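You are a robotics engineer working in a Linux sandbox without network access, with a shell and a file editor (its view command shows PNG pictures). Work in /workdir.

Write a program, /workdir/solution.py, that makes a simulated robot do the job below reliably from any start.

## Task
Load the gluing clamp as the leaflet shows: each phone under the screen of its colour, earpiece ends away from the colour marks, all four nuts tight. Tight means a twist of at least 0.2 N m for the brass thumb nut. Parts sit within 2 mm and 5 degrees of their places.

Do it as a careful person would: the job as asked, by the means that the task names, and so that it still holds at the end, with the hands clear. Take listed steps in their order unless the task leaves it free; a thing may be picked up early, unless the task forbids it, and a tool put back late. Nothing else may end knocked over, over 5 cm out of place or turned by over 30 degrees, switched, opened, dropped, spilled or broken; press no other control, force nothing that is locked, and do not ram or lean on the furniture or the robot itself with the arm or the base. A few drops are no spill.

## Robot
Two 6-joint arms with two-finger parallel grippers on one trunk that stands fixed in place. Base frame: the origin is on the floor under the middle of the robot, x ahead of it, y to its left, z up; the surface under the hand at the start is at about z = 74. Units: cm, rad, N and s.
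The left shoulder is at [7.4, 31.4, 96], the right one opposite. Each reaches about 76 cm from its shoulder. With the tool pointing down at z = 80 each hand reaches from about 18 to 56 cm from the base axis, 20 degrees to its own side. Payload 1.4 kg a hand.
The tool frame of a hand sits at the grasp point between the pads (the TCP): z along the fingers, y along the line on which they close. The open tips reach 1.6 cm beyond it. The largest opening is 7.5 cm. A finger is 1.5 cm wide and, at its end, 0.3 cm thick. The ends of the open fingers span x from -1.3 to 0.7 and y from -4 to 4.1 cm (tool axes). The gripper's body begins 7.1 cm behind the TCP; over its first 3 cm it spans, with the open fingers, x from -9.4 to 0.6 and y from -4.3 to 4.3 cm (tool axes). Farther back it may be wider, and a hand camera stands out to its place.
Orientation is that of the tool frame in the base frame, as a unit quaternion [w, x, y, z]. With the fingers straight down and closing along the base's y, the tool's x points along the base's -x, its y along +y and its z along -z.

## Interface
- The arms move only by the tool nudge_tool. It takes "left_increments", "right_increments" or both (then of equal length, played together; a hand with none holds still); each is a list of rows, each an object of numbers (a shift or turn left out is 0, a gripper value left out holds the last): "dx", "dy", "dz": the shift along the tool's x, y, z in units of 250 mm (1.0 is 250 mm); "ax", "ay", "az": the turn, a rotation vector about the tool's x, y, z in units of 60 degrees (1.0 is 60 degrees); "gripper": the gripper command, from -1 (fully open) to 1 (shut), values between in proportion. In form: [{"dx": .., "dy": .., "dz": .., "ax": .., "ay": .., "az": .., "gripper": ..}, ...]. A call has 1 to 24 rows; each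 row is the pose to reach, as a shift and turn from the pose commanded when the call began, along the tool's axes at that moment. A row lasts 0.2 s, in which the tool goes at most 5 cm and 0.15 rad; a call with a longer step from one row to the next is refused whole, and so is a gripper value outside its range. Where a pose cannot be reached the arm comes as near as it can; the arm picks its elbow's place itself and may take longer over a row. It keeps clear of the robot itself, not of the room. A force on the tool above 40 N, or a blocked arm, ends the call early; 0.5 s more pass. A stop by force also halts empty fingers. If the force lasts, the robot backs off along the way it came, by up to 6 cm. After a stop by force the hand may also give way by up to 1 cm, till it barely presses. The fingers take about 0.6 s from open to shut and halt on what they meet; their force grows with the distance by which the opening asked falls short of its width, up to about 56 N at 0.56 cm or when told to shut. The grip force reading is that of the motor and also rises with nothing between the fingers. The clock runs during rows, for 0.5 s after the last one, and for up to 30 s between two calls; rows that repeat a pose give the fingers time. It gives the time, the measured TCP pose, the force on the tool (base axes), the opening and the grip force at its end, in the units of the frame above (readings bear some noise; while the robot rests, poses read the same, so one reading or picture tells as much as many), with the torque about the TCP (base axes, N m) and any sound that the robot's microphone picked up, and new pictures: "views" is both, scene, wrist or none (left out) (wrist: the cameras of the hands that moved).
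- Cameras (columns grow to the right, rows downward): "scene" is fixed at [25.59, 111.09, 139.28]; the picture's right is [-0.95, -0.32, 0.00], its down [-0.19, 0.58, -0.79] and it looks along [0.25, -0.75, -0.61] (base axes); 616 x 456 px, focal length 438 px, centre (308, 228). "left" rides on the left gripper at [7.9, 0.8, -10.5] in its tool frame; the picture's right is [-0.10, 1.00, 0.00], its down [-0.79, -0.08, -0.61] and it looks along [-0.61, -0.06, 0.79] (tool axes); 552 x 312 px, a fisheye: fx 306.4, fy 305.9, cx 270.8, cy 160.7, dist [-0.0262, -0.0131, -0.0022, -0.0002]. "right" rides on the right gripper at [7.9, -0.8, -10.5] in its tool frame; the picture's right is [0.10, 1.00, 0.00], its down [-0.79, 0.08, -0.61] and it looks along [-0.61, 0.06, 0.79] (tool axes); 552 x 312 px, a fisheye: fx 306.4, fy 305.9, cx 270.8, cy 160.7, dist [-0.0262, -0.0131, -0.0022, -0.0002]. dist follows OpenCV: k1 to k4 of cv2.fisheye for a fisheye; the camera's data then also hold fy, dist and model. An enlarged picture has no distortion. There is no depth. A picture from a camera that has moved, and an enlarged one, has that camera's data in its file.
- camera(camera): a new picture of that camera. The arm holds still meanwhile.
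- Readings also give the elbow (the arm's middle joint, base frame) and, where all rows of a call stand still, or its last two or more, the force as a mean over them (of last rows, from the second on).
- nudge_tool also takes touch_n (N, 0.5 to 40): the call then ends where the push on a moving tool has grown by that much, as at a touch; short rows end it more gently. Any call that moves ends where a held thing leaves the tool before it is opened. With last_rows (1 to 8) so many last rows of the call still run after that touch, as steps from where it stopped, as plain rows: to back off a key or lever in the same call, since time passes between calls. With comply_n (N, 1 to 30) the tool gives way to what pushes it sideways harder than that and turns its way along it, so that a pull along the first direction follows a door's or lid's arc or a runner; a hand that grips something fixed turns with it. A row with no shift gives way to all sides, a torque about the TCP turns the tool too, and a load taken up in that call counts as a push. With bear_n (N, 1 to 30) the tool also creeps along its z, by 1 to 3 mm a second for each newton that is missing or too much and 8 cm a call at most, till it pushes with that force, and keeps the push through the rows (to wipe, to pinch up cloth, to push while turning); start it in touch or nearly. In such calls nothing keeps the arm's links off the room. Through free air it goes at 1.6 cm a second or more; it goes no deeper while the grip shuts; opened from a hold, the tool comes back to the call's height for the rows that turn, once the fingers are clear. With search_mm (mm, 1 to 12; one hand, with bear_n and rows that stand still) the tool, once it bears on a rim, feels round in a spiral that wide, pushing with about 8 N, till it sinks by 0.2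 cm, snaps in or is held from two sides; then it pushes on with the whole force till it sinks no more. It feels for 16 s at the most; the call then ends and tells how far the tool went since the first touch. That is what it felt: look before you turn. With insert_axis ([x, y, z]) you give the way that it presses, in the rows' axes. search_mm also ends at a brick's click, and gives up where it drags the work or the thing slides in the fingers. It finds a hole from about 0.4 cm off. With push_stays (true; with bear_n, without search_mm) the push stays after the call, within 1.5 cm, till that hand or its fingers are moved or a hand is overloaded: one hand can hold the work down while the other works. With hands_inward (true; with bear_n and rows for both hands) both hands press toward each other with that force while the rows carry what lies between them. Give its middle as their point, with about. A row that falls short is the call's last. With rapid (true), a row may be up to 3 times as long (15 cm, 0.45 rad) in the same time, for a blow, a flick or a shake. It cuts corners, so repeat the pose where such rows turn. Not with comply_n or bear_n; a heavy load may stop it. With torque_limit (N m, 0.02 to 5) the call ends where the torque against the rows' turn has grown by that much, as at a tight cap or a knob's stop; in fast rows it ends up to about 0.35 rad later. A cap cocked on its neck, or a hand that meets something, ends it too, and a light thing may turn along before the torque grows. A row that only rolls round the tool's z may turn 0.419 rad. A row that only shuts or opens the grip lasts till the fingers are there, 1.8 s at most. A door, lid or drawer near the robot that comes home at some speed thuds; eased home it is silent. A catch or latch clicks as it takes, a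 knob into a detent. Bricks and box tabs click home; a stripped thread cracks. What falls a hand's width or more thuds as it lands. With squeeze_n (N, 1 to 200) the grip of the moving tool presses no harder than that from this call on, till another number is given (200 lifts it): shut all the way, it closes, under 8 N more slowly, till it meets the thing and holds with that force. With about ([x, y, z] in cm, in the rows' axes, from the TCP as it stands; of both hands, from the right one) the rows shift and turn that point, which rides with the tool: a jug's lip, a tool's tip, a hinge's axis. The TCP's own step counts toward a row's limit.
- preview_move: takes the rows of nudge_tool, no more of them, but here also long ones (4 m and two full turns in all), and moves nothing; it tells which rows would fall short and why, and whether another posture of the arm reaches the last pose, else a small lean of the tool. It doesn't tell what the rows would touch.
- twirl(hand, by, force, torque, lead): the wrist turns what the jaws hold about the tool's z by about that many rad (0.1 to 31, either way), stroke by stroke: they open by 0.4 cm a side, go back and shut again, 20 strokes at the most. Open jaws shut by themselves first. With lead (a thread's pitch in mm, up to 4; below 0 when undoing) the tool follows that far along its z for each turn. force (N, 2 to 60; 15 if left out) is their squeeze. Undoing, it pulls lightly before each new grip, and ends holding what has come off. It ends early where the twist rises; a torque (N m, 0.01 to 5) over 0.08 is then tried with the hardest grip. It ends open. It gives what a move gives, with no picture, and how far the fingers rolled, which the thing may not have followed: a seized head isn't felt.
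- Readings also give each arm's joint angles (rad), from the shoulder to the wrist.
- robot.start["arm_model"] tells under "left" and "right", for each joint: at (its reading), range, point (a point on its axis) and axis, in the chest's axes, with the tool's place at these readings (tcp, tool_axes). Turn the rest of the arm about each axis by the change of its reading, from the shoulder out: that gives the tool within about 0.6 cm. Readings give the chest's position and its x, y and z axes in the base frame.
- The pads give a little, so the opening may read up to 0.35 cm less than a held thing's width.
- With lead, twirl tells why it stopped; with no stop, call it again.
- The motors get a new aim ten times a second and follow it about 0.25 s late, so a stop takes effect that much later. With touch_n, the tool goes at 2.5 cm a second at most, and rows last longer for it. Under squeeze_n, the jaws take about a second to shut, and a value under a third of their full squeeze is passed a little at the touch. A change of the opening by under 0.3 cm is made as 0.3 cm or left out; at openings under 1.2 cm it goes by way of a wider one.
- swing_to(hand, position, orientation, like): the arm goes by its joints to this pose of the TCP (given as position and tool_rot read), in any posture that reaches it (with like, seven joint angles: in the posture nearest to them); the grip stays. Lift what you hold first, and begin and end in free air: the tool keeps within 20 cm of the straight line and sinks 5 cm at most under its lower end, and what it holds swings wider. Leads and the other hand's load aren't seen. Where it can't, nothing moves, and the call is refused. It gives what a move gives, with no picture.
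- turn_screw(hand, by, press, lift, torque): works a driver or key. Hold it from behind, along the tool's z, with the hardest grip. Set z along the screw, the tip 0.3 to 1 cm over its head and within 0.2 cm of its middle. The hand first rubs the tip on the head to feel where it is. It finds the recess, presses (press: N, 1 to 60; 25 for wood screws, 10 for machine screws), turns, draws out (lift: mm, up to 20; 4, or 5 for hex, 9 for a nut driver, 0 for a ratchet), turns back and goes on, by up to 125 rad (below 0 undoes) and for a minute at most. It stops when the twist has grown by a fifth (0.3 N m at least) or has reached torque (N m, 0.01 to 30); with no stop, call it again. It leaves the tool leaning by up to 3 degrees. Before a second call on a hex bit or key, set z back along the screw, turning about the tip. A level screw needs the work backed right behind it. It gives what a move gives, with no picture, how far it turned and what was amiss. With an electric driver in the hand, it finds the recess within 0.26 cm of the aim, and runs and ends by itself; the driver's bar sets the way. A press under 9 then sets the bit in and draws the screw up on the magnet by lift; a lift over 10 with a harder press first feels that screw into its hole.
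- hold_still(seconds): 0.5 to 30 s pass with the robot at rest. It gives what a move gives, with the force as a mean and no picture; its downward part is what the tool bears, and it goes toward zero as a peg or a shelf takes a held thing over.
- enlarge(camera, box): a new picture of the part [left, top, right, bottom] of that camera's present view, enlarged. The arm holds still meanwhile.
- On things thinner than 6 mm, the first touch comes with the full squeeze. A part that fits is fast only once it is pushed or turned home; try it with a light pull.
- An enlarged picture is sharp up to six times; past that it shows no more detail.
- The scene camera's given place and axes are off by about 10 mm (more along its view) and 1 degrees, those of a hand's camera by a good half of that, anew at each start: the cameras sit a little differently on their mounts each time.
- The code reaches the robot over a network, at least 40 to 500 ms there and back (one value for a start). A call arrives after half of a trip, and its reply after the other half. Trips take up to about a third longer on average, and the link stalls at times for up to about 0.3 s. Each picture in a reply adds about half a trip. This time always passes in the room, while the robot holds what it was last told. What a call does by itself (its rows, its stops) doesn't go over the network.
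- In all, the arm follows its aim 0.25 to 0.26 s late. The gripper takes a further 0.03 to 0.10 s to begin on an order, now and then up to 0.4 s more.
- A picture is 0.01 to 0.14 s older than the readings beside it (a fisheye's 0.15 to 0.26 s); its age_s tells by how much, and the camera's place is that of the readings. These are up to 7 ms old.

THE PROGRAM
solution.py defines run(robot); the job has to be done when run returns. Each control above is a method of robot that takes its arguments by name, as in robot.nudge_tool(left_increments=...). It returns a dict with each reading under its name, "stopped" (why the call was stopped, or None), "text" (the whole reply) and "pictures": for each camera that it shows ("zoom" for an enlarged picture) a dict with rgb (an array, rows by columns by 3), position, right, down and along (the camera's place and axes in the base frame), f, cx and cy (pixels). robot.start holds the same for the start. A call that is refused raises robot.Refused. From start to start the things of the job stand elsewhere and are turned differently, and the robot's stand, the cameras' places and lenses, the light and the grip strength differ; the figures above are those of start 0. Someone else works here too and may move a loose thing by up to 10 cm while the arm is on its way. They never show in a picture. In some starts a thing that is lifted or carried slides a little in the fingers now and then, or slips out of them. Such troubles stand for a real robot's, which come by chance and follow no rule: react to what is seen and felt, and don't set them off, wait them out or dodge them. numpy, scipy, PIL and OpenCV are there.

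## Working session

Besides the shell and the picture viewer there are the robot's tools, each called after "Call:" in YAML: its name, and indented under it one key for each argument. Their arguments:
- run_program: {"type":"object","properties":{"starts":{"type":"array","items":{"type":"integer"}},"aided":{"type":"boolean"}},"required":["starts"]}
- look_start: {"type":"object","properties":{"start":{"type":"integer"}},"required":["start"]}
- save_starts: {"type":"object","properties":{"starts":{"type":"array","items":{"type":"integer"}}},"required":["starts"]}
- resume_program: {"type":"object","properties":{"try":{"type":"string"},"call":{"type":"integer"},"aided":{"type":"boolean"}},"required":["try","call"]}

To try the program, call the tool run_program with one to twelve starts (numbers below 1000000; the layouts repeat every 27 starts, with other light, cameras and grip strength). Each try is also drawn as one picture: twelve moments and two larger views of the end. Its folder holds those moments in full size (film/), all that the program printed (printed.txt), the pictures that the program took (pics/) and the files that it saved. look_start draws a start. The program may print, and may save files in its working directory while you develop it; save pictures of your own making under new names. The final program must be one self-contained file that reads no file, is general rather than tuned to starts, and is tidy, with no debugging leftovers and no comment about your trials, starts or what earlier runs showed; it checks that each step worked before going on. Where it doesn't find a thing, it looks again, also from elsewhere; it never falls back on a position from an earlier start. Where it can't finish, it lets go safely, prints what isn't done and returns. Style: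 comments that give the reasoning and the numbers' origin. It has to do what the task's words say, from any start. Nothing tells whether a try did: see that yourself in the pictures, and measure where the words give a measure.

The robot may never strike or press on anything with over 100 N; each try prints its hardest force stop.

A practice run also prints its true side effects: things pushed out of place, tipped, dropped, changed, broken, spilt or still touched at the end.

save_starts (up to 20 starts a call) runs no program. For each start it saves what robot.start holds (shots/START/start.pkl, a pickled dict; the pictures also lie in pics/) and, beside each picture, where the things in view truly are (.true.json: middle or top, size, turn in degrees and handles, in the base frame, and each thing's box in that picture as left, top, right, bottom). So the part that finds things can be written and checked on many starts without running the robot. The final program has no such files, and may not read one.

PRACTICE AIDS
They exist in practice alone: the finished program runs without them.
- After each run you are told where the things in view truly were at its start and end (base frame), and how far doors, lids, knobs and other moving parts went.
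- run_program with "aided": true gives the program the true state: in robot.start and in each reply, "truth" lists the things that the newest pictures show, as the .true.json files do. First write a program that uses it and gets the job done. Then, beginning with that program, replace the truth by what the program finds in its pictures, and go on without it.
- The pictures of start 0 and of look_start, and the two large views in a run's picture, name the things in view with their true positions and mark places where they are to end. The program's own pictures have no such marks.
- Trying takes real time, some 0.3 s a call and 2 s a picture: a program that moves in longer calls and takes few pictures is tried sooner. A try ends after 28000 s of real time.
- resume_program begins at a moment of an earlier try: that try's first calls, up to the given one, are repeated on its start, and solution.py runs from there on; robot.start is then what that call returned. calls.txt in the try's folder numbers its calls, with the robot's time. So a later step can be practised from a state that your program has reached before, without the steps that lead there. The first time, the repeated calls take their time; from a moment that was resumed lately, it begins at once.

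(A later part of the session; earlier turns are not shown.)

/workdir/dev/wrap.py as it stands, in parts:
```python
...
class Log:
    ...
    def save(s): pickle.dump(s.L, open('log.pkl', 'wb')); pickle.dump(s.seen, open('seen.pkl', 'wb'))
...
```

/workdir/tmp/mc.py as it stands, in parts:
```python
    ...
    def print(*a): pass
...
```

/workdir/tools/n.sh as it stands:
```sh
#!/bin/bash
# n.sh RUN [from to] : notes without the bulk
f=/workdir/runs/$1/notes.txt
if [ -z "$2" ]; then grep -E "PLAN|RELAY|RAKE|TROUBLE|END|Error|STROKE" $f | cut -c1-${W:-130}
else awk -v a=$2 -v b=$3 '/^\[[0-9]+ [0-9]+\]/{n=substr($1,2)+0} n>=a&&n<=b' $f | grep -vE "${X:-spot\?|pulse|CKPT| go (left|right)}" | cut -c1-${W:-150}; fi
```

```bash
cd /workdir && W=200 tools/n.sh 031_start41 | grep -n -i -E "trouble|fail|FAILED|not done|CHECK|step" | head -80
```

```text
3:[291 572] TROUBLE the gold phone does not land in its place
11:[499 906] TROUBLE the fingers missed the gold screen
13:[511 934] TROUBLE the gold screen was not where it had been seen
15:[527 965] TROUBLE the fingers did not get down beside the gold screen
17:[547 1005] TROUBLE the right arm stopped: stopped in row 3 (right hand): the held thing left the tool; the commanded pose is now the measured one
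19:[577 1059] TROUBLE the fingers did not get down beside the gold screen
21:[599 1098] TROUBLE the fingers did not get down beside the gold screen
23:[622 1143] TROUBLE the fingers did not get down beside the gold screen
25:[643 1183] TROUBLE the right arm stopped: stopped in row 4 (right hand): the held thing left the tool; the commanded pose is now the measured one
27:[669 1232] TROUBLE the right arm stopped: stopped in row 4 (right hand): the held thing left the tool; the commanded pose is now the measured one
29:[687 1276] TROUBLE the left arm stopped: ["row 1 (row 1: the arm can't take that pose from this posture; short by 2.0 cm and 0.105 rad)"]
31:[709 1325] TROUBLE the fingers did not get down beside the gold screen
```

```bash
cd /workdir && X="spot\?|CKPT|held|bed " W=170 tools/n.sh 031_start41 185 295 | head -150
```

```text
[185 396] hop [-0.34 -0.18  1.16 -0.56 -0.40 -0.49] [-0.19  0.29 -0.33] [-0.04 -0.10 -1.50  0.65  0.06  0.07] [0.41 1.60 0.66 0.61 0.69 0.82]
[186 397] pulse [ 0.00  0.00  0.00 -0.28 -0.64  0.27] [ 0.09  0.05 -0.36  0.22 -0.15  0.42]
[187 399] pulse [ 0.00  0.00  0.00 -0.23 -0.23 -0.00] [ 0.06 -0.12 -0.83 -0.14  0.03 -0.03]
[188 400] pulse [ 0.00  0.00  0.00  0.55 -0.00 -0.00] [-0.01 -0.25 -1.07  0.78 -0.03 -0.01]
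[189 400] miss [ 0.96 -0.17  1.82 -1.32  1.38  0.13]
[190 403] lower 1.82 4.43 [-0.17  0.11 -1.51  0.01  0.02  0.00] [-5.6, 1.8, 1.4]
[191 403] miss [ 0.76 -0.12  0.42 -0.73 -0.22  0.15]
[192 405] eased [-0.07  0.00 -0.09]
[193 408] hop [ 0.03  1.03 -0.85  0.96 -0.04  0.15] [-0.32  0.04 -0.50] [-0.05 -0.50 -1.10  0.25  0.08 -0.01] [0.41 1.50 0.76 0.71 0.68 0.84]
[194 412] hop [0.09 0.43 0.03 0.36 0.17 0.11] [-0.30  0.04 -0.37] [-0.10 -0.72 -1.12  0.07 -0.01 -0.06] [0.42 1.44 0.76 0.75 0.70 0.85]
[195 413] pulse [ 0.00  0.00  0.00 -0.37  0.00 -0.00] [-0.02 -0.18  0.09 -0.87 -0.06  0.05]
[196 415] pulse [ 0.00  0.00  0.00  0.44  0.00 -0.00] [ 0.09 -0.02 -0.10  0.55  0.13 -0.02]
[197 416] pulse [ 0.00  0.00  0.00 -0.00  0.27 -0.00] [ 0.02  0.06 -0.59  0.10  0.26 -0.00]
[198 417] pulse [ 0.00  0.00  0.00  0.33  0.00 -0.00] [-0.06 -0.09  0.10  0.09  0.04  0.03]
[199 419] pulse [ 0.00  0.00  0.00  0.16 -0.14 -0.00] [-0.01  0.01 -0.31  0.21 -0.37  0.01]
[200 420] pulse [ 0.00  0.00  0.00  0.20  0.20 -0.00] [ 0.09 -0.05  0.07 -0.01  0.26 -0.02]
[201 420] miss [ 0.47 -0.15  1.06  0.01 -2.39  0.06]
[202 422] pulse [ 0.00  0.00  0.00  0.21  0.00 -0.00] [ 0.07 -0.03 -0.76  0.63 -0.02  0.03]
[203 423] pulse [ 0.00  0.00  0.00  0.17  0.25 -0.00] [-0.00  0.02 -0.09  0.02  0.29 -0.01]
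[204 424] pulse [ 0.00  0.00  0.00  0.23 -0.00 -0.00] [ 0.03 -0.03  0.09 -0.02  0.08 -0.05]
[205 426] pulse [ 0.00  0.00  0.00  0.18 -0.00  0.00] [ 0.03  0.02 -0.11  0.11 -0.00  0.02]
[206 427] pulse [0.00 0.00 0.00 0.16 0.00 0.00] [ 0.07 -0.04  0.11 -0.00  0.02  0.09]
[207 430] hop [-0.05  0.45 -0.35  0.18 -0.19 -0.19] [-0.06  0.02 -0.23] [-0.08 -0.95 -0.94 -0.02  0.09  0.03] [0.42 1.39 0.80 0.78 0.68 0.83]
[208 430] miss [ 0.26 -0.23  0.89 -0.29 -0.90 -0.22]
[209 432] pulse [ 0.00  0.00  0.00 -0.00  0.50  0.00] [-0.02 -0.05 -0.18  0.13  0.41  0.09]
[210 432] miss [ 0.32 -0.08  0.88  0.04 -1.00 -0.18]
[211 435] lower 0.88 3.06 [ 0.13 -0.04 -0.73  0.00  0.00 -0.00] [-2.3, 0.5, -0.5]
[212 435] miss [ 0.51 -0.11  0.29  0.02 -1.06 -0.20]
[213 437] eased [0.02 0.00 0.03]
[214 440] hop [-0.18 -1.09  1.39 -0.87 -0.07 -0.17] [0.10 0.13 0.33] [ 0.02 -0.55 -1.34  0.38  0.12  0.12] [0.39 1.49 0.70 0.68 0.67 0.81]
[215 441] pulse [ 0.00  0.00  0.00 -0.00 -0.48  0.00] [ 0.11 -0.05 -0.15  0.10 -0.37  0.13]
[216 443] pulse [ 0.00  0.00  0.00 -0.00  0.23 -0.00] [ 0.05 -0.20 -0.17 -0.17  0.43 -0.05]
[217 446] hop [ 0.05 -0.25 -0.43  0.14  0.08  0.17] [ 0.20 -0.09  0.39] [-0.01 -0.42 -1.12  0.31  0.08  0.03] [0.40 1.52 0.75 0.69 0.68 0.83]
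[218 447] pulse [ 0.00  0.00  0.00  0.22  0.00 -0.00] [ 0.10 -0.31 -0.96  0.05  0.14  0.01]
[219 451] hop [-0.11  0.16  0.44 -0.24  0.06 -0.25] [-0.11  0.17 -0.32] [ 0.05 -0.50 -1.34  0.43  0.05  0.16] [0.38 1.50 0.70 0.66 0.69 0.80]
[220 452] pulse [ 0.00  0.00  0.00 -0.00 -0.40  0.00] [ 0.08 -0.18 -0.62  0.07 -0.40  0.06]
[221 453] pulse [0.00 0.00 0.00 0.34 0.24 0.00] [ 0.07 -0.25 -0.39  0.42  0.37  0.02]
[222 453] miss [ 0.61 -0.05  1.47 -0.44 -2.47 -0.09]
[223 455] pulse [ 0.00  0.00  0.00  0.15 -0.37  0.00] [-0.02  0.07 -0.79  0.45 -0.29  0.01]
[224 458] hop [0.08 0.65 0.08 0.43 0.07 0.35] [-0.42  0.04 -0.57] [ 0.01 -0.83 -1.38  0.22  0.01 -0.02] [0.39 1.42 0.69 0.72 0.70 0.84]
[225 462] hop [ 0.03 -0.84  0.46 -0.37 -0.04  0.07] [ 0.19 -0.10  0.52] [-0.01 -0.43 -1.50  0.40  0.04 -0.05] [0.40 1.52 0.66 0.67 0.69 0.85]
[226 463] pulse [ 0.00  0.00  0.00  0.12  0.13 -0.00] [ 0.11 -0.18  0.19 -0.15  0.21 -0.07]
[227 464] pulse [0.00 0.00 0.00 0.15 0.25 0.00] [ 0.08 -0.14 -1.07  0.15  0.17  0.03]
[228 468] hop [-0.04  0.36  0.05  0.02 -0.04 -0.22] [-0.13  0.08 -0.33] [ 0.01 -0.61 -1.50  0.39  0.06  0.06] [0.39 1.47 0.66 0.67 0.69 0.82]
[229 468] miss [ 0.15 -0.17  0.62 -0.35  1.69 -0.27]
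[230 472] hop [ 0.09 -0.29 -0.54  0.08  0.06  0.14] [ 0.28 -0.16  0.47] [-0.04 -0.47 -1.23  0.35  0.03 -0.01] [0.41 1.51 0.73 0.68 0.69 0.84]
[231 473] pulse [ 0.00  0.00  0.00  0.39  0.22 -0.00] [ 0.06 -0.24 -0.15  0.32  0.17  0.02]
[232 476] hop [-0.13 -0.15 -0.08  0.08 -0.16 -0.28] [0.07 0.08 0.16] [ 0.03 -0.39 -1.19  0.31  0.11  0.12] [0.39 1.53 0.74 0.69 0.67 0.81]
[233 478] pulse [ 0.00  0.00  0.00  0.00 -0.24  0.00] [ 0.15 -0.19  0.04 -0.06 -0.34  0.09]
[234 479] pulse [0.00 0.00 0.00 0.00 0.55 0.00] [ 0.04  0.06 -0.74  0.25  0.64  0.04]
[235 480] pulse [0.00 0.00 0.00 0.39 0.00 0.00] [-0.00 -0.13 -0.41  0.54  0.12 -0.07]
[236 484] hop [ 0.06 -0.66  1.01 -0.58  0.05  0.13] [-0.05 -0.04  0.13] [ 0.00 -0.06 -1.50  0.60  0.08  0.06] [0.40 1.61 0.66 0.62 0.68 0.82]
[237 485] pulse [ 0.00  0.00  0.00 -0.16  0.13 -0.00] [ 0.10  0.14 -0.57 -0.03  0.16  0.10]
[238 485] miss [ 0.72 -0.20  1.28 -0.39 -1.71  0.10]
[239 487] lower 1.28 3.80 [-0.37  0.11 -1.11  0.01  0.02 -0.00] [-6.0, 1.9, 1.8]
[240 487] miss [ 0.37 -0.06  0.27 -0.09 -1.26 -0.04]
[241 489] eased [ 0.04 -0.05  0.08]
[242 493] hop [-0.03  0.60 -1.08  1.04 -0.04 -0.05] [-0.10  0.05 -0.03] [ 0.01 -0.36 -1.10  0.20  0.10  0.09] [0.39 1.53 0.76 0.72 0.68 0.81]
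[243 494] pulse [ 0.00  0.00  0.00 -0.22 -0.00  0.00] [ 0.16 -0.11 -0.05 -0.43  0.14  0.07]
[244 495] pulse [0.00 0.00 0.00 0.26 0.28 0.00] [ 0.15 -0.12  0.03  0.21  0.39  0.06]
[245 496] pulse [0.00 0.00 0.00 0.00 0.33 0.00] [ 0.06 -0.06 -0.81  0.20  0.30  0.01]
[246 498] pulse [0.00 0.00 0.00 0.47 0.19 0.00] [ 0.02 -0.03 -1.20  1.10  0.17 -0.00]
[247 501] hop [ 0.23  0.66 -0.96  0.68  0.02  0.22] [-0.09 -0.19 -0.14] [-0.10 -0.69 -0.70 -0.14  0.09 -0.02] [0.42 1.45 0.86 0.81 0.68 0.84]
[248 502] pulse [ 0.00  0.00  0.00  0.00  0.65 -0.00] [ 0.07 -0.20 -0.37 -0.03  0.50  0.07]
[249 504] pulse [ 0.00  0.00  0.00  0.38  0.35 -0.00] [ 0.14  0.07 -0.21  0.11  0.39  0.05]
[250 504] miss [ 0.49 -0.24  1.07  0.44 -1.43  0.12]
[251 506] pulse [ 0.00  0.00  0.00  0.30  0.25 -0.00] [-0.00 -0.09  0.43 -0.08  0.13 -0.01]
[252 506] miss [ 0.39 -0.17  0.97  0.62 -1.25  0.14]
[253 508] pulse [ 0.00  0.00  0.00  0.13  0.13 -0.00] [ 0.03 -0.09 -1.02  0.22  0.19  0.06]
[254 509] pulse [ 0.00  0.00  0.00  0.69  0.00 -0.00] [ 0.05 -0.20 -1.88  0.74  0.03 -0.05]
[255 512] hop [-0.04  0.41  0.99 -0.26  0.14  0.03] [-0.45  0.20 -0.76] [-0.08 -0.89 -1.10 -0.01  0.02 -0.04] [0.42 1.40 0.76 0.77 0.70 0.85]
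[256 516] hop [-0.11 -0.54 -0.53  0.22 -0.20 -0.15] [ 0.32 -0.04  0.68] [-0.02 -0.63 -0.83 -0.12  0.12  0.04] [0.40 1.47 0.83 0.80 0.67 0.83]
[257 519] hop [ 0.11 -0.63  0.89 -0.98  0.19  0.26] [ 0.16 -0.11  0.14] [-0.08 -0.31 -1.23  0.28  0.02 -0.09] [0.42 1.55 0.73 0.70 0.69 0.86]
[258 521] pulse [ 0.00  0.00  0.00  0.36  0.14 -0.00] [ 0.05 -0.13 -0.04  0.26  0.09  0.05]
[259 522] pulse [ 0.00  0.00  0.00  0.14  0.18 -0.00] [-0.02 -0.01 -0.01  0.00  0.06 -0.01]
[260 523] pulse [ 0.00  0.00  0.00  0.14  0.00 -0.00] [ 0.05 -0.05 -1.36  0.59  0.07  0.07]
[261 523] miss [ 0.89 -0.42  2.05 -0.45 -2.65  0.09]
[262 526] lower 2.05 4.63 [-0.53  0.13 -1.73  0.01  0.03 -0.00] [1.2, -0.1, 3.2]
[263 526] miss [ 0.35 -0.22  0.34  0.14 -0.37 -0.06]
[264 527] eased [0.01 0.02 0.05]
[265 531] hop [ 0.17  0.13 -0.57  0.34 -0.03 -0.13] [ 0.04 -0.16  0.13] [-0.16 -0.38 -0.95  0.11  0.04 -0.03] [0.44 1.53 0.80 0.74 0.69 0.84]
[266 532] pulse [0.00 0.00 0.00 0.12 0.53 0.00] [ 0.03 -0.11 -0.01  0.03  0.40  0.11]
[267 533] pulse [0.00 0.00 0.00 0.11 0.21 0.00] [ 0.04 -0.12 -0.89  0.75  0.31 -0.00]
[268 537] hop [-0.04  0.56 -0.06  0.30 -0.03  0.15] [-0.25  0.09 -0.44] [-0.14 -0.66 -0.92 -0.04  0.05 -0.10] [0.43 1.46 0.81 0.78 0.69 0.86]
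[269 538] pulse [ 0.00  0.00  0.00 -0.25 -0.00 -0.00] [ 0.03 -0.25  0.29 -0.99  0.12  0.06]
[270 539] pulse [ 0.00  0.00  0.00  0.54 -0.13 -0.00] [-0.03  0.11 -0.53  0.59 -0.07 -0.01]
[271 541] pulse [ 0.00  0.00  0.00  0.34 -0.14 -0.00] [ 0.02 -0.16 -1.06  0.19 -0.23 -0.04]
[272 542] pulse [ 0.00  0.00  0.00  0.99  0.14 -0.00] [-0.03 -0.01 -0.13  0.83  0.21  0.04]
[273 542] miss [ 0.59 -0.24  1.33 -0.41 -1.38  0.16]
[274 544] pulse [ 0.00  0.00  0.00  0.32  0.18 -0.00] [-0.02 -0.05 -0.91  0.60  0.32  0.03]
[275 547] hop [-0.00  0.51 -0.70  0.14  0.10 -0.26] [ 0.12  0.02 -0.14] [-0.14 -0.91 -0.57 -0.11  0.00  0.03] [0.43 1.40 0.89 0.80 0.70 0.83]
[276 548] pulse [ 0.00  0.00  0.00  0.41 -0.00  0.26] [ 0.05 -0.18  0.29 -0.10  0.13  0.16]
[277 550] pulse [ 0.00  0.00  0.00  0.29 -0.00  0.00] [ 0.14 -0.05 -0.18  0.44  0.05  0.02]
[278 551] pulse [ 0.00  0.00  0.00 -0.00  0.28  0.00] [ 0.00  0.03 -0.09  0.01  0.24  0.05]
[279 551] miss [ 0.47 -0.02  1.05  0.13 -1.18 -0.07]
[280 553] pulse [ 0.00  0.00  0.00  0.15 -0.34  0.00] [ 0.01 -0.09 -0.81  0.15 -0.40  0.02]
[281 554] pulse [0.00 0.00 0.00 0.64 0.00 0.00] [-0.03 -0.01 -0.54  1.01 -0.11 -0.07]
[282 557] hop [ 0.00 -0.95  1.23 -0.76 -0.06  0.16] [ 0.02 -0.04  0.28] [-0.14 -0.51 -0.97  0.27  0.03 -0.05] [0.43 1.50 0.79 0.70 0.69 0.85]
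[283 559] pulse [ 0.00  0.00  0.00 -0.13  0.00 -0.00] [ 0.04 -0.13  0.01 -0.40  0.01  0.07]
[284 560] pulse [ 0.00  0.00  0.00  0.27  0.19 -0.00] [ 0.08 -0.06 -0.88  1.12  0.30  0.02]
[285 563] hop [-0.13  0.43  0.34  0.75  0.03  0.08] [-0.55  0.28 -0.48] [-0.07 -0.73 -1.14 -0.10  0.01 -0.09] [0.41 1.44 0.75 0.80 0.70 0.86]
[286 567] hop [ 0.11 -0.87  0.06 -0.39  0.08 -0.21] [ 0.36 -0.16  0.70] [-0.13 -0.33 -1.17  0.10 -0.03  0.02] [0.43 1.54 0.74 0.75 0.71 0.83]
[287 568] pulse [0.00 0.00 0.00 0.44 0.23 0.27] [ 0.07 -0.23 -0.11  0.04  0.14  0.23]
[288 568] miss [ 0.86 -0.43  2.09 -0.51 -2.62 -0.21]
[289 570] lower 2.09 4.67 [-0.39  0.23 -1.84  0.01  0.03 -0.00] [-7.4, 1.5, 1.7]
[290 570] miss [ 0.45 -0.21  0.33  0.11 -0.74 -0.43]
[291 572] eased [ 0.03 -0.05  0.06]
[291 572] TROUBLE the gold phone does not land in its place
[292 574] go left [0.29 1.21 0.64 1.12 1.61 0.28] miss [-0.09  0.22 -2.35  0.90  0.06 -0.03] [ 0.60 -0.07  0.82]
[292 574] carry at 82.10 82.10
[293 578] go left [-0.17  0.54  1.94  0.49  1.55 -0.17] miss [-0.28  0.02 -0.07 -0.58 -0.03 -0.02] [ 0.25  0.20 -0.01]
[295 582] hop [ 0.14 -0.04 -0.59  0.33 -0.02  0.18] [ 0.31 -0.05  0.21] [-0.20 -0.31 -0.66 -0.12 -0.02 -0.07] [0.45 1.55 0.77 0.70 0.70 0.85]
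```

```bash
cd /workdir && X="spot\?|CKPT|held|bed |pulse| go " W=170 tools/n.sh 031_start41 480 720 | head -130
```

```text
[481 869] hop [ 0.06  0.73 -0.40  0.26  0.17  0.10] [-0.09 -0.06 -0.36] [-0.04 -0.62 -0.05 -0.22 -0.05 -0.10] [0.40 1.57 1.08 0.76 0.71 0.86]
[482 871] lower 0.80 3.06 [-0.29 -0.17 -0.69 -0.01  0.02 -0.00] [-2.0, -1.4, 1.8]
[485 873]   spot gold screen 0.97 0.91 0.99 342 [ 0.03 -0.00  0.00  0.00 -0.01  0.00]
[485 873] set down [ 0.08  0.02  0.02  0.36 -0.20  0.01]
[486 875] direct cost 0.30
[486 875] PLAN gold screen [41.47 -5.65 75.24] to [0.00 0.00 0.92] hold [-1.90  0.00  1.50] 8.00 roll 0.10
[490 887]   spot gold screen 0.98 0.93 1.00 230 [ 0.14 -0.49 -0.09 -0.01  0.01 -0.01]
[491 891] hop [ 0.12 -0.46  0.20 -0.32 -0.04  0.13] [ 0.04 -0.22  0.30] [-0.21 -0.29 -0.35  0.17 -0.11 -0.03] [0.44 1.41 0.97 0.98 0.73 0.84]
[492 891]   spot gold screen 0.93 0.92 0.98 262 [ 0.16  0.22 -0.02 -0.00 -0.00  0.01]
[495 898] hop [-0.10  0.19 -0.25  0.18 -0.20 -0.05] [ 0.01  0.03 -0.05] [-0.16 -0.39 -0.23  0.08 -0.01  0.00] [0.43 1.39 1.00 1.00 0.70 0.84]
[496 900] lower 1.07 3.27 [-0.36  0.32 -1.19  0.02  0.02 -0.00] [-3.8, 2.5, 0.9]
[497 900]   spot gold screen 0.97 0.91 1.00 291 [-0.04  0.01  0.07  0.00 -0.00  0.00]
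[497 900] before grip 172.00 [ 0.05 -0.01 -0.03 -0.00  0.00 -0.00]
[499 906] gripped 0.00 17.90 [ 0.36 -0.21  0.57 -0.01 -0.01 -0.00]
[499 906] TROUBLE the fingers missed the gold screen
[503 913] INSPECT white screen 0.94 0.94 0.93 193 [-0.01  0.01 -0.00 -0.00 -0.00  0.01]
[503 913] INSPECT gold phone 0.93 0.97 1.00 297 [-0.03 -0.03 -0.00  0.00  0.05 -0.14]
[503 913] INSPECT blue screen 0.59 0.98 0.81 128 [-0.04 -0.04 -0.00  0.01  0.01 -0.21]
[503 913] direct cost 0.87
[503 913] PLAN gold screen [41.73 -5.92 75.21] to [0.00 0.00 0.92] hold [-0.15  0.00  1.47] 16.00 roll 0.10
[509 930]   spot gold screen 0.96 0.94 0.64 179 [-0.28 -3.22 -0.73  0.13 -0.02 -0.02]
[511 934]   spot gold screen 0.99 0.84 0.84 216 [ 0.32 -0.26  0.34  0.07  0.01 -0.01]
[511 934] TROUBLE the gold screen was not where it had been seen
[516 947] INSPECT white screen 0.86 0.94 0.95 175 [-0.01  0.01 -0.00 -0.00  0.00 -0.09]
[516 947] INSPECT gold phone 0.94 0.96 1.00 301 [-0.03 -0.03 -0.00  0.00  0.05 -0.15]
[516 947] INSPECT blue screen 0.60 0.99 0.80 127 [-0.03 -0.04 -0.00  0.02  0.01 -0.16]
[516 947] direct cost 3.35
[516 947] PLAN gold screen [41.77 -9.39 74.84] to [0.00 0.00 0.92] hold [-1.54  0.00  1.35] 29.00 roll 0.10
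[518 954]   spot gold screen 0.96 0.91 1.00 224 [-0.34 -0.15  0.07 -0.01  0.02  0.00]
[518 954] room -0.04 -0.03 6.40
[519 958] hop [-0.20 -0.05  0.27 -0.30  0.18 -0.43] [ 0.19  0.18 -0.05] [-0.07 -0.14 -0.47  0.12 -0.10  0.06] [0.41 1.45 0.95 0.92 0.72 0.82]
[520 958]   spot gold screen 0.97 0.91 1.00 291 [ 0.24  0.23 -0.05 -0.00 -0.00  0.00]
[522 962] lower 1.37 3.72 [-0.14 -0.02 -0.50  0.01  0.01 -0.00] [-3.9, 5.6, 4.2]
[523 962]   spot gold screen 0.97 0.91 1.00 292 [-0.12 -0.07 -0.06  0.00  0.00 -0.00]
[525 964]   spot gold screen 0.98 0.90 1.00 297 [ 0.03  0.03 -0.06  0.00 -0.00  0.00]
[527 965]   spot gold screen 0.97 0.91 1.00 293 [-0.04  0.02 -0.06  0.00  0.00 -0.00]
[527 965] before grip 151.00 [ 0.32 -0.47  1.10 -0.01 -0.01 -0.01]
[527 965] TROUBLE the fingers did not get down beside the gold screen
[531 974] INSPECT white screen 0.84 0.94 0.91 171 [-0.01  0.01 -0.00 -0.00  0.00 -0.11]
[531 974] INSPECT gold phone 0.95 0.97 1.00 303 [-0.03 -0.03 -0.00  0.00  0.05 -0.15]
[531 974] INSPECT blue screen 0.57 0.98 0.84 124 [-0.04 -0.04 -0.00  0.01  0.02 -0.11]
[531 974] direct cost 4.57
[531 974] RELAY right gold screen [41.54 -9.32 74.68] to [41.40 -5.67 75.22] -29.85 hold [-0.65  0.00  1.50] 0.00
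[534 990]   spot gold screen 1.00 0.93 0.99 233 [-0.18  0.34  0.06  0.01 -0.01  0.00]
[534 990] room -0.06 -0.10 6.40
[535 994] hop [-0.03 -0.05  0.58 -0.49 -0.03 -0.07] [-0.14 -0.05 -0.18] [ 0.02 -0.30 -0.55  0.27 -0.03 -0.04] [0.41 1.60 0.93 0.71 0.71 0.86]
[536 994]   spot gold screen 0.95 0.90 0.94 294 [-0.05 -0.04  0.03 -0.00 -0.00 -0.00]
[537 996] lower 0.97 3.34 [-0.42 -0.18 -0.88 -0.01  0.02  0.00] [-2.6, -1.4, 1.7]
[538 996]   spot gold screen 0.98 0.90 0.99 346 [-0.01 -0.02  0.02  0.00  0.00  0.00]
[540 998]   spot gold screen 0.97 0.90 0.99 346 [ 0.01 -0.02 -0.00 -0.00 -0.00 -0.00]
[542 999]   spot gold screen 0.96 0.90 0.99 343 [ 0.01 -0.04  0.00  0.00  0.00 -0.00]
[544 1001]   spot gold screen 0.97 0.89 0.99 345 [-0.03  0.04 -0.01 -0.00 -0.00  0.00]
[544 1001] before grip 180.00 [ 0.09  0.15  0.16  0.00 -0.00  0.00]
[546 1004] gripped 5.46 13.40 [ 0.20  0.12  0.25  0.00 -0.01 -0.00]
[552 1012]   spot gold screen 0.97 0.96 1.00 227 [ 0.21  0.29  0.40  0.19 -0.00  0.04]
[554 1016]   spot gold screen 0.99 0.87 0.90 220 [ 0.19 -0.01  0.19  0.03 -0.01 -0.00]
[557 1026] INSPECT white screen 0.82 0.94 0.96 170 [-0.01  0.01 -0.00 -0.00  0.00 -0.07]
[557 1026] INSPECT gold phone 0.95 0.97 1.00 302 [-0.02 -0.03 -0.00  0.00  0.06 -0.13]
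[557 1026] INSPECT blue screen 0.58 0.98 0.78 120 [-0.03 -0.05 -0.00 -0.01  0.01 -0.10]
[557 1026] direct cost 3.80
[557 1026] PLAN gold screen [41.69 -8.79 74.91] to [0.00 0.00 0.92] hold [-0.18  0.00  1.28] 34.00 roll 0.10
[559 1034]   spot gold screen 0.95 0.94 1.00 223 [-0.18 -0.37  0.03 -0.01  0.01 -0.01]
[560 1038] hop [-0.27  1.22 -1.91  1.00 -0.49 -0.12] [ 0.18 -0.04 -0.29] [ 0.02 -0.94  0.08 -0.35  0.18 -0.07] [0.39 1.25 1.11 1.11 0.66 0.86]
[561 1038]   spot gold screen 0.97 0.92 0.99 317 [ 0.20  0.27 -0.05 -0.00 -0.00  0.00]
[564 1044] hop [-0.15  0.61 -0.47 -0.29 -0.46  0.29] [ 0.10 -0.14 -0.37] [ 0.10 -1.20  0.31 -0.21  0.41 -0.22] [0.37 1.17 1.17 1.07 0.60 0.89]
[568 1051] hop [-0.11  0.44 -0.74  0.29 -0.24  0.31] [ 0.10 -0.09 -0.09] [ 0.16 -1.20  0.50 -0.36  0.53 -0.38] [0.36 1.12 1.26 1.11 0.57 0.93]
[570 1055] lower 1.28 3.19 [ 0.15 -0.25 -0.47 -0.00 -0.00  0.00] [-0.5, -1.2, 4.7]
[571 1055]   spot gold screen 0.98 0.91 0.99 321 [-0.05 -0.01 -0.03  0.00  0.00  0.00]
[573 1056]   spot gold screen 0.98 0.92 0.99 320 [-0.02 -0.00 -0.07  0.00  0.00 -0.00]
[575 1058]   spot gold screen 0.98 0.92 0.98 320 [-0.04 -0.02 -0.07  0.00  0.00 -0.00]
[577 1059]   spot gold screen 0.98 0.92 0.98 319 [-0.02  0.01 -0.07  0.00  0.00 -0.00]
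[577 1059] before grip 146.00 [ 0.65 -0.89  1.04 -0.02 -0.02  0.00]
[577 1059] TROUBLE the fingers did not get down beside the gold screen
[581 1068] INSPECT white screen 0.79 0.94 0.84 155 [ 0.00  0.01 -0.00 -0.00 -0.00 -0.09]
[581 1068] INSPECT gold phone 0.94 0.98 1.00 301 [-0.02 -0.03 -0.00  0.00  0.05 -0.14]
[581 1068] INSPECT blue screen 0.61 0.98 0.83 132 [-0.04 -0.04 -0.00  0.01  0.02 -0.07]
[581 1068] direct cost 5.01
[581 1068] RELAY right gold screen [41.57 -8.92 74.65] to [41.40 -5.67 75.22] -29.85 hold [-2.90  0.00  1.50] 8.00
[584 1081]   spot gold screen 0.95 0.95 1.00 223 [-0.18  0.30  0.18  0.01 -0.00 -0.00]
[584 1081] room -0.11 -0.07 7.00
[585 1084] hop [ 0.14  0.30 -0.62  0.31  0.05  0.06] [0.23 0.02 0.03] [-0.01 -0.46 -0.13 -0.07 -0.08 -0.08] [0.40 1.56 0.98 0.71 0.72 0.86]
[586 1084]   spot gold screen 0.91 0.96 0.99 290 [-0.05 -0.04 -0.01 -0.00 -0.00 -0.00]
[592 1093] lower 1.37 3.92 [-0.57 -0.22 -1.19 -0.01  0.03  0.00] [0.3, 0.1, 3.7]
[593 1093]   spot gold screen 0.98 0.95 1.00 314 [ 0.02 -0.07  0.05 -0.00  0.00  0.00]
[595 1095]   spot gold screen 0.94 0.95 1.00 304 [ 0.01 -0.02 -0.01  0.00  0.00 -0.00]
[597 1096]   spot gold screen 0.95 0.94 1.00 305 [ 0.01 -0.03 -0.01 -0.00  0.00 -0.00]
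[599 1098]   spot gold screen 0.93 0.95 1.00 300 [-0.03  0.03 -0.02 -0.00  0.00  0.00]
[599 1098] before grip 172.00 [-0.00  0.21  0.28  0.01  0.02  0.00]
[599 1098] TROUBLE the fingers did not get down beside the gold screen
[604 1111] INSPECT white screen 0.83 0.94 0.92 167 [-0.01  0.01 -0.00 -0.00  0.00 -0.04]
[604 1111] INSPECT gold phone 0.94 0.97 1.00 301 [-0.03 -0.03 -0.00  0.00  0.06 -0.15]
[604 1111] INSPECT blue screen 0.57 0.98 0.77 118 [-0.03 -0.04 -0.00  0.00  0.01 -0.12]
[604 1111] direct cost 4.01
[604 1111] PLAN gold screen [41.36 -8.75 74.82] to [0.00 0.00 0.92] hold [-3.54  0.00  1.35] 29.00 roll 0.10
[606 1120]   spot gold screen 0.89 0.93 1.00 209 [ 0.15 -0.46  0.11 -0.01  0.00 -0.01]
[606 1120] room 0.03 -0.18 6.40
[607 1124] hop [-0.15  0.24 -0.41  0.34 -0.19 -0.30] [ 0.06  0.08 -0.04] [ 0.04 -1.20  0.50 -0.31  0.58 -0.31] [0.41 1.10 1.29 1.12 0.56 0.91]
[608 1124]   spot gold screen 0.98 0.92 0.99 266 [ 0.19  0.28  0.02  0.00 -0.00  0.00]
[611 1130] hop [-0.13 -0.01  0.18 -0.38 -0.04  0.16] [ 0.12  0.00 -0.07] [ 0.10 -1.19  0.41 -0.12  0.59 -0.38] [0.39 1.10 1.27 1.07 0.55 0.93]
[614 1136] hop [ 0.03  0.11 -0.20  0.41  0.08  0.07] [-0.06  0.07 -0.00] [ 0.09 -1.20  0.50 -0.32  0.56 -0.42] [0.40 1.08 1.29 1.12 0.56 0.94]
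[615 1138] lower 1.13 2.98 [-0.16  0.20 -1.05  0.02  0.01 -0.00] [-3.5, 3.7, 2.7]
[616 1138]   spot gold screen 0.96 0.89 0.99 266 [-0.01  0.02 -0.01  0.00  0.00  0.00]
[618 1140]   spot gold screen 0.97 0.90 0.99 268 [-0.02 -0.02 -0.02  0.00 -0.00 -0.00]
[620 1141]   spot gold screen 0.97 0.90 0.99 267 [-0.00 -0.01 -0.01 -0.00  0.00 -0.00]
[622 1143]   spot gold screen 0.97 0.90 0.99 268 [-0.00  0.00 -0.01 -0.00  0.00 -0.00]
[622 1143] before grip 151.00 [ 0.08 -0.17  0.25 -0.00 -0.00 -0.00]
[622 1143] TROUBLE the fingers did not get down beside the gold screen
[626 1153] INSPECT white screen 0.89 0.94 0.91 181 [-0.01  0.01 -0.00 -0.00 -0.00  0.00]
[626 1153] INSPECT gold phone 0.93 0.97 1.00 297 [-0.02 -0.03 -0.00  0.00  0.06 -0.15]
[626 1153] INSPECT blue screen 0.66 0.98 0.81 142 [-0.03 -0.04 -0.00  0.00  0.02 -0.13]
[626 1153] direct cost 5.74
[626 1153] RELAY right gold screen [41.66 -8.94 74.90] to [41.40 -5.67 75.22] -29.85 hold [0.85 0.00 1.50] 0.00
[629 1166]   spot gold screen 1.00 0.97 0.64 193 [-0.24  0.36 -0.14  0.01 -0.01  0.00]
[629 1166] room -0.01 0.25 6.40
[630 1170] hop [ 0.10 -0.18  0.33 -0.21 -0.17  0.02] [ 0.00 -0.13 -0.01] [-0.08 -0.24 -0.33 -0.02  0.00 -0.16] [0.41 1.61 0.95 0.73 0.70 0.85]
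[631 1170]   spot gold screen 0.96 0.91 0.60 259 [-0.06 -0.04  0.03 -0.00 -0.00 -0.00]
[633 1174] lower 1.15 3.61 [-0.45 -0.17 -1.05 -0.01  0.02  0.00] [0.0, -0.3, 1.5]
[634 1174]   spot gold screen 0.98 0.88 0.66 311 [-0.00 -0.01  0.02  0.00  0.00  0.00]
[636 1175]   spot gold screen 0.98 0.86 0.69 313 [-0.02  0.00 -0.02 -0.00  0.00  0.00]
[638 1177]   spot gold screen 0.98 0.85 0.69 314 [ 0.01 -0.04  0.00 -0.00  0.00 -0.00]
[640 1178]   spot gold screen 0.98 0.85 0.69 313 [-0.00 -0.00 -0.00  0.00 -0.00  0.00]
[640 1178] before grip 180.00 [ 0.13  0.02  0.13  0.00 -0.01 -0.00]
[642 1181] gripped 5.46 13.40 [ 0.15  0.08  0.24  0.00 -0.01  0.00]
[648 1190]   spot gold screen 0.98 0.96 1.00 229 [ 0.21  0.16  0.58  0.21 -0.00  0.01]
[650 1194]   spot gold screen 0.98 0.91 0.88 220 [ 0.15  0.01  0.03  0.02 -0.01 -0.00]
[653 1204] INSPECT white screen 0.81 0.95 0.92 163 [-0.01  0.01 -0.00  0.00  0.00 -0.09]
[653 1204] INSPECT gold phone 0.93 0.97 1.00 297 [-0.02 -0.03 -0.00  0.00  0.06 -0.17]
[653 1204] INSPECT blue screen 0.58 0.99 0.73 115 [-0.03 -0.04 -0.00  0.00  0.01 -0.10]
[653 1204] direct cost 3.85
[653 1204] RELAY right gold screen [41.71 -8.50 74.93] to [41.40 -5.67 75.22] -29.85 hold [0.35 0.00 1.47] 16.00
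```

```bash
cd /workdir && cat > tmp/p1.py <<'E'
import re,glob,numpy as np
num=lambda s:[np.array([float(x) for x in m.split()]) for m in re.findall(r'\[([-\d\. ]+)\]',s)]
allr=[]
for f in sorted(glob.glob('runs/03[01]_start*/notes.txt')):
    bias=None; rows=[]; bands=[]
    for l in open(f):
        if '] hop ' in l:
            a=num(l); bias=a[3]; band=a[4]; bands.append((bias[2],band[2],a[1][2]))
        elif '] pulse ' in l and bias is not None:
            a=num(l); rows.append((bias[2],band[2],a[2][2],a[1][3],a[2][1]))
    r=np.array(rows); b=np.array(bands)
    if len(r): 
        print(f[5:18],len(r),'slip- %d slip+ %d'%((r[:,2]<-0.3).sum(),(r[:,2]>0.3).sum()),'sh- %d sh+ %d'%((r[:,4]<-0.3).sum(),(r[:,4]>0.3).sum()),'bias',np.percentile(b[:,0],[10,50,90]).round(2),'band',np.percentile(b[:,1],[10,50,90]).round(2),'hop sd %.2f n %d'%(b[:,2].std(),len(b)))
        allr.append(r)
r=np.vstack(allr)
for lo in np.arange(-1.6,0.6,0.2):
    m=(r[:,0]>=lo)&(r[:,0]<lo+0.2)
    if m.sum(): print('%.1f'%lo,m.sum(),'neg %.2f pos %.2f mean %.2f'%((r[m,2]<-0.3).mean(),(r[m,2]>0.3).mean(),r[m,2].mean()))
E
python3 tmp/p1.py
```

```text
030_start14/n 209 slip- 33 slip+ 4 sh- 2 sh+ 2 bias [-0.9  -0.38  0.11] band [0.73 0.91 1.02] hop sd 0.70 n 71
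030_start15/n 223 slip- 28 slip+ 3 sh- 3 sh+ 0 bias [-1.01 -0.4  -0.02] band [0.71 0.81 0.9 ] hop sd 0.57 n 87
030_start16/n 229 slip- 5 slip+ 0 sh- 0 sh+ 0 bias [-0.65 -0.39 -0.01] band [0.8  0.88 0.98] hop sd 0.36 n 52
030_start17/n 169 slip- 6 slip+ 0 sh- 0 sh+ 0 bias [-0.5  -0.27  0.  ] band [0.74 0.84 0.96] hop sd 0.46 n 66
030_start18/n 359 slip- 38 slip+ 5 sh- 1 sh+ 4 bias [-0.31  0.14  0.5 ] band [0.72 0.84 1.28] hop sd 0.71 n 118
030_start19/n 333 slip- 3 slip+ 1 sh- 0 sh+ 0 bias [-0.74 -0.4  -0.14] band [0.79 0.91 1.01] hop sd 0.50 n 85
030_start20/n 164 slip- 0 slip+ 1 sh- 0 sh+ 0 bias [-0.88 -0.44 -0.13] band [0.79 0.87 0.97] hop sd 0.47 n 51
030_start21/n 284 slip- 6 slip+ 2 sh- 0 sh+ 0 bias [-1.19 -0.68 -0.3 ] band [0.67 0.82 0.94] hop sd 0.47 n 78
030_start22/n 192 slip- 4 slip+ 1 sh- 0 sh+ 1 bias [-0.9  -0.57 -0.15] band [0.9  1.01 1.19] hop sd 0.40 n 134
030_start23/n 259 slip- 15 slip+ 1 sh- 0 sh+ 0 bias [-0.95 -0.33  0.41] band [0.86 1.15 1.54] hop sd 0.60 n 169
030_start24/n 164 slip- 3 slip+ 1 sh- 0 sh+ 0 bias [-1.1  -0.64 -0.32] band [0.8 0.9 1. ] hop sd 0.48 n 63
030_start25/n 480 slip- 75 slip+ 16 sh- 9 sh+ 4 bias [-1.31 -0.75  0.33] band [0.68 0.82 1.  ] hop sd 0.82 n 191
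031_start120/ 220 slip- 21 slip+ 5 sh- 2 sh+ 0 bias [-1.22 -0.41  0.23] band [0.72 0.89 1.03] hop sd 0.57 n 112
031_start26/n 344 slip- 35 slip+ 18 sh- 5 sh+ 10 bias [-0.89 -0.44  0.03] band [0.73 0.89 1.08] hop sd 0.77 n 122
031_start41/n 187 slip- 59 slip+ 7 sh- 1 sh+ 2 bias [-1.34 -0.7   0.36] band [0.66 0.79 1.28] hop sd 1.40 n 76
031_start43/n 200 slip- 2 slip+ 0 sh- 0 sh+ 0 bias [-0.77 -0.44 -0.14] band [0.82 0.93 1.05] hop sd 0.46 n 60
031_start45/n 161 slip- 9 slip+ 1 sh- 0 sh+ 0 bias [-0.81 -0.49 -0.06] band [0.66 0.88 0.99] hop sd 0.61 n 80
031_start46/n 268 slip- 1 slip+ 3 sh- 0 sh+ 0 bias [-1.41 -0.64 -0.36] band [0.87 0.99 1.15] hop sd 0.56 n 72
031_start48/n 299 slip- 16 slip+ 3 sh- 0 sh+ 0 bias [-0.4   0.02  0.38] band [0.69 0.85 0.95] hop sd 0.40 n 84
031_start49/n 191 slip- 8 slip+ 2 sh- 1 sh+ 2 bias [-0.51 -0.27  0.13] band [0.83 0.92 1.02] hop sd 0.40 n 72
031_start50/n 223 slip- 18 slip+ 2 sh- 0 sh+ 0 bias [-1.18 -0.58 -0.16] band [0.83 0.98 1.12] hop sd 0.74 n 92
031_start52/n 292 slip- 28 slip+ 9 sh- 3 sh+ 0 bias [-0.66 -0.32  0.07] band [0.66 0.81 0.94] hop sd 0.56 n 124
031_start59/n 163 slip- 9 slip+ 2 sh- 0 sh+ 2 bias [-0.57 -0.35  0.1 ] band [0.73 0.93 1.05] hop sd 0.49 n 58
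031_start63/n 195 slip- 14 slip+ 7 sh- 1 sh+ 3 bias [-0.74 -0.28  0.16] band [0.74 0.88 1.02] hop sd 0.71 n 76
-1.6 74 neg 0.28 pos 0.03 mean -0.21
-1.4 115 neg 0.21 pos 0.01 mean -0.21
-1.2 221 neg 0.19 pos 0.01 mean -0.22
-1.0 565 neg 0.11 pos 0.02 mean -0.07
-0.8 881 neg 0.06 pos 0.02 mean -0.06
-0.6 1307 neg 0.05 pos 0.01 mean -0.04
-0.4 1126 neg 0.05 pos 0.01 mean -0.04
-0.2 783 neg 0.05 pos 0.01 mean -0.04
-0.0 419 neg 0.08 pos 0.03 mean -0.06
0.2 198 neg 0.07 pos 0.02 mean -0.06
0.4 119 neg 0.17 pos 0.03 mean -0.23
```

```bash
cd /workdir && cat > tmp/p2.py <<'E'
import re,glob,numpy as np
num=lambda s:[np.array([float(x) for x in m.split()]) for m in re.findall(r'\[([-\d\. ]+)\]',s)]
rows=[]
for k,f in enumerate(sorted(glob.glob('runs/0[23][0189]_start*/notes.txt'))):
    bias=None; q=None; prev=None; since=0
    for l in open(f):
        if '] go ' in l: q=num(l)[1]; prev=None
        elif '] hop ' in l:
            a=num(l); bias=a[3]; band=a[4]; prev=None; since=0; hm=a[1][2]
        elif '] pulse ' in l and bias is not None:
            a=num(l); rows.append((k,q[2],bias[2],band[2],a[1][3],a[1][4],a[2][2],np.nan if prev is None else prev,since,hm)); prev=a[2][2]; since+=1
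r=np.array(rows); np.save('tmp/p2.npy',r)
def st(n,m): 
    if m.sum(): print('%-22s'%n,m.sum(),'neg %.2f pos %.2f mean %.2f'%((r[m,6]<-0.3).mean(),(r[m,6]>0.3).mean(),r[m,6].mean()))
for lo,hi in ((0,0.5),(0.5,0.7),(0.7,0.9),(0.9,1.2),(1.2,1.6),(1.6,3)):
    m=(r[:,1]>=lo)&(r[:,1]<hi)
    for n,mm in (('w+',r[:,4]>0),('w0',r[:,4]==0),('w-',r[:,4]<0)): st('q2 %.1f %s'%(lo,n),m&mm)
m=(r[:,1]<0.9)
for lo in np.arange(-1.6,0.6,0.4):
    for n,mm in (('w+',r[:,4]>0),('w0',r[:,4]==0),('w-',r[:,4]<0)): st('bias %.1f %s'%(lo,n),m&mm&(r[:,2]>=lo)&(r[:,2]<lo+0.4))
st('after neg',(r[:,7]<-0.3)); st('after neg w+',(r[:,7]<-0.3)&(r[:,4]>0)); st('after pos',(r[:,7]>0.3))
E
python3 tmp/p2.py; cat src/40_kin.py
```

```text
q2 0.5 w+              427 neg 0.33 pos 0.08 mean -0.29
q2 0.5 w0              256 neg 0.21 pos 0.08 mean -0.14
q2 0.5 w-              396 neg 0.20 pos 0.15 mean -0.06
q2 0.7 w+              1005 neg 0.14 pos 0.02 mean -0.11
q2 0.7 w0              1009 neg 0.07 pos 0.02 mean -0.05
q2 0.7 w-              832 neg 0.10 pos 0.03 mean -0.06
q2 0.9 w+              1352 neg 0.05 pos 0.01 mean -0.05
q2 0.9 w0              1523 neg 0.02 pos 0.00 mean -0.03
q2 0.9 w-              1092 neg 0.02 pos 0.01 mean -0.02
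q2 1.2 w+              619 neg 0.00 pos 0.00 mean -0.02
q2 1.2 w0              878 neg 0.00 pos 0.00 mean -0.01
q2 1.2 w-              523 neg 0.00 pos 0.00 mean -0.01
q2 1.6 w+              545 neg 0.00 pos 0.00 mean -0.01
q2 1.6 w0              466 neg 0.00 pos 0.00 mean -0.01
q2 1.6 w-              383 neg 0.00 pos 0.00 mean -0.01
bias -1.6 w+           103 neg 0.24 pos 0.07 mean -0.18
bias -1.6 w0           90 neg 0.17 pos 0.01 mean -0.14
bias -1.6 w-           223 neg 0.20 pos 0.13 mean -0.06
bias -1.2 w+           286 neg 0.29 pos 0.03 mean -0.27
bias -1.2 w0           211 neg 0.15 pos 0.04 mean -0.13
bias -1.2 w-           262 neg 0.17 pos 0.08 mean -0.07
bias -0.8 w+           468 neg 0.16 pos 0.03 mean -0.13
bias -0.8 w0           442 neg 0.09 pos 0.03 mean -0.05
bias -0.8 w-           431 neg 0.11 pos 0.05 mean -0.06
bias -0.4 w+           391 neg 0.15 pos 0.03 mean -0.11
bias -0.4 w0           399 neg 0.08 pos 0.02 mean -0.06
bias -0.4 w-           232 neg 0.11 pos 0.04 mean -0.07
bias -0.0 w+           146 neg 0.18 pos 0.07 mean -0.14
bias -0.0 w0           110 neg 0.05 pos 0.03 mean -0.03
bias -0.0 w-           68 neg 0.03 pos 0.07 mean -0.01
bias 0.4 w+            38 neg 0.18 pos 0.03 mean -0.48
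bias 0.4 w0            13 neg 0.31 pos 0.08 mean -0.10
bias 0.4 w-            12 neg 0.00 pos 0.08 mean 0.01
after neg              474 neg 0.36 pos 0.05 mean -0.33
after neg w+           344 neg 0.38 pos 0.03 mean -0.38
after pos              146 neg 0.12 pos 0.16 mean 0.03


# ---------------------------------------------------------------- the arms

def camera_pose(data):
    return pose(data['position'], rot(rotvec(np.array([data['right'], data['down'], data['along']]).T)))


class Chain:
    """An arm's kinematics: a swivel, three pitch joints in one plane, a wrist yaw and a roll."""

    def __init__(self, start, side):
        model = start['arm_model'][side]
        self.used = [i for i, axis in enumerate(model['axis']) if norm(np.array(axis)) > 0.5]
        # One arm counts its swivel, wrist yaw and roll the other way round.
        mirror = -np.sign(model['axis'][0][2])
        self.sense = np.array([mirror, 1, 1, 1, mirror, mirror])
        q, points = self.angles(model['at']), np.array(model['point'])[self.used] + start['chest position']
        self.low, self.high = np.sort([self.angles(end) for end in np.array(model['range']).T], axis=0)
        self.base = points[0] * (1, 1, 0)
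        R = self.axes(q)
        # The wrist centre is where the roll axis meets that of the wrist yaw.
        points[4] = points[5] + R[:, 2] * ((points[4] - points[5]) @ R[:, 2])
        plane = apply(turn(z=q[0]), points[1:5] - self.base) @ (1j, 0, 1)
        # In the arm's plane, as complex numbers (up + i outward), each link at pitch 0.
        self.shoulder, self.links = plane[0], np.diff(plane) / np.exp(1j * np.cumsum(q[1:4]))
        self.hand = (np.array(model['tcp']) + start['chest position'] - points[4]) @ R * (1, 0, 1)

    def angles(self, reading):
        middle = np.array([0, 0, 0, 0, np.pi / 2, 0])
        return middle + self.sense * (np.array(reading)[self.used] - middle)

    @staticmethod
    def axes(q):
        return rot((0, 0, -q[0])) @ rot((0, q[1:4].sum(), 0)) @ rot((np.pi / 2 - q[4], 0, 0)) @ rot((0, 0, -q[5]))

    def pivots(self, q):
        return self.shoulder + np.r_[0, np.cumsum(self.links * np.exp(1j * np.cumsum(q[1:4])))]

    def forward(self, q):
        wrist, R = self.pivots(q)[-1], self.axes(q)
        return pose(self.base + (wrist.imag * np.cos(q[0]), -wrist.imag * np.sin(q[0]), wrist.real) + R @ self.hand, R)

    def inverse(self, T):
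        """The joint angles with the elbow up; too far a pose gives a straight elbow."""
        x, y, z = T[:3, 3] - T[:3, :3] @ self.hand - self.base
        swivel = -np.arctan2(y, x)
        R = rot((0, 0, swivel)) @ T[:3, :3]
        pitch = np.pi + np.arctan2(-R[0, 2], -R[2, 2])
        yaw, roll = np.pi / 2 + np.arcsin(R[1, 2]), -np.arctan2(R[1, 0], R[1, 1])
        span = z + 1j * np.hypot(x, y) - self.shoulder - self.links[2] * np.exp(1j * pitch)
        a, b = np.abs(self.links[:2])
        bend = np.arccos(np.clip((abs(span) ** 2 - a * a - b * b) / (2 * a * b), -1, 1))
        elbow = bend - np.angle(self.links[1] / self.links[0])
        shoulder = np.angle(span / (self.links[0] + self.links[1] * np.exp(1j * elbow)))
        return np.array([swivel, shoulder, elbow, pitch - shoulder - elbow, yaw, roll])

    def jacobian(self, q):
        T = self.forward(q)
        return np.array([gap(T, self.forward(q + d)) for d in 1e-4 * np.eye(6)]).T / 1e-4
```

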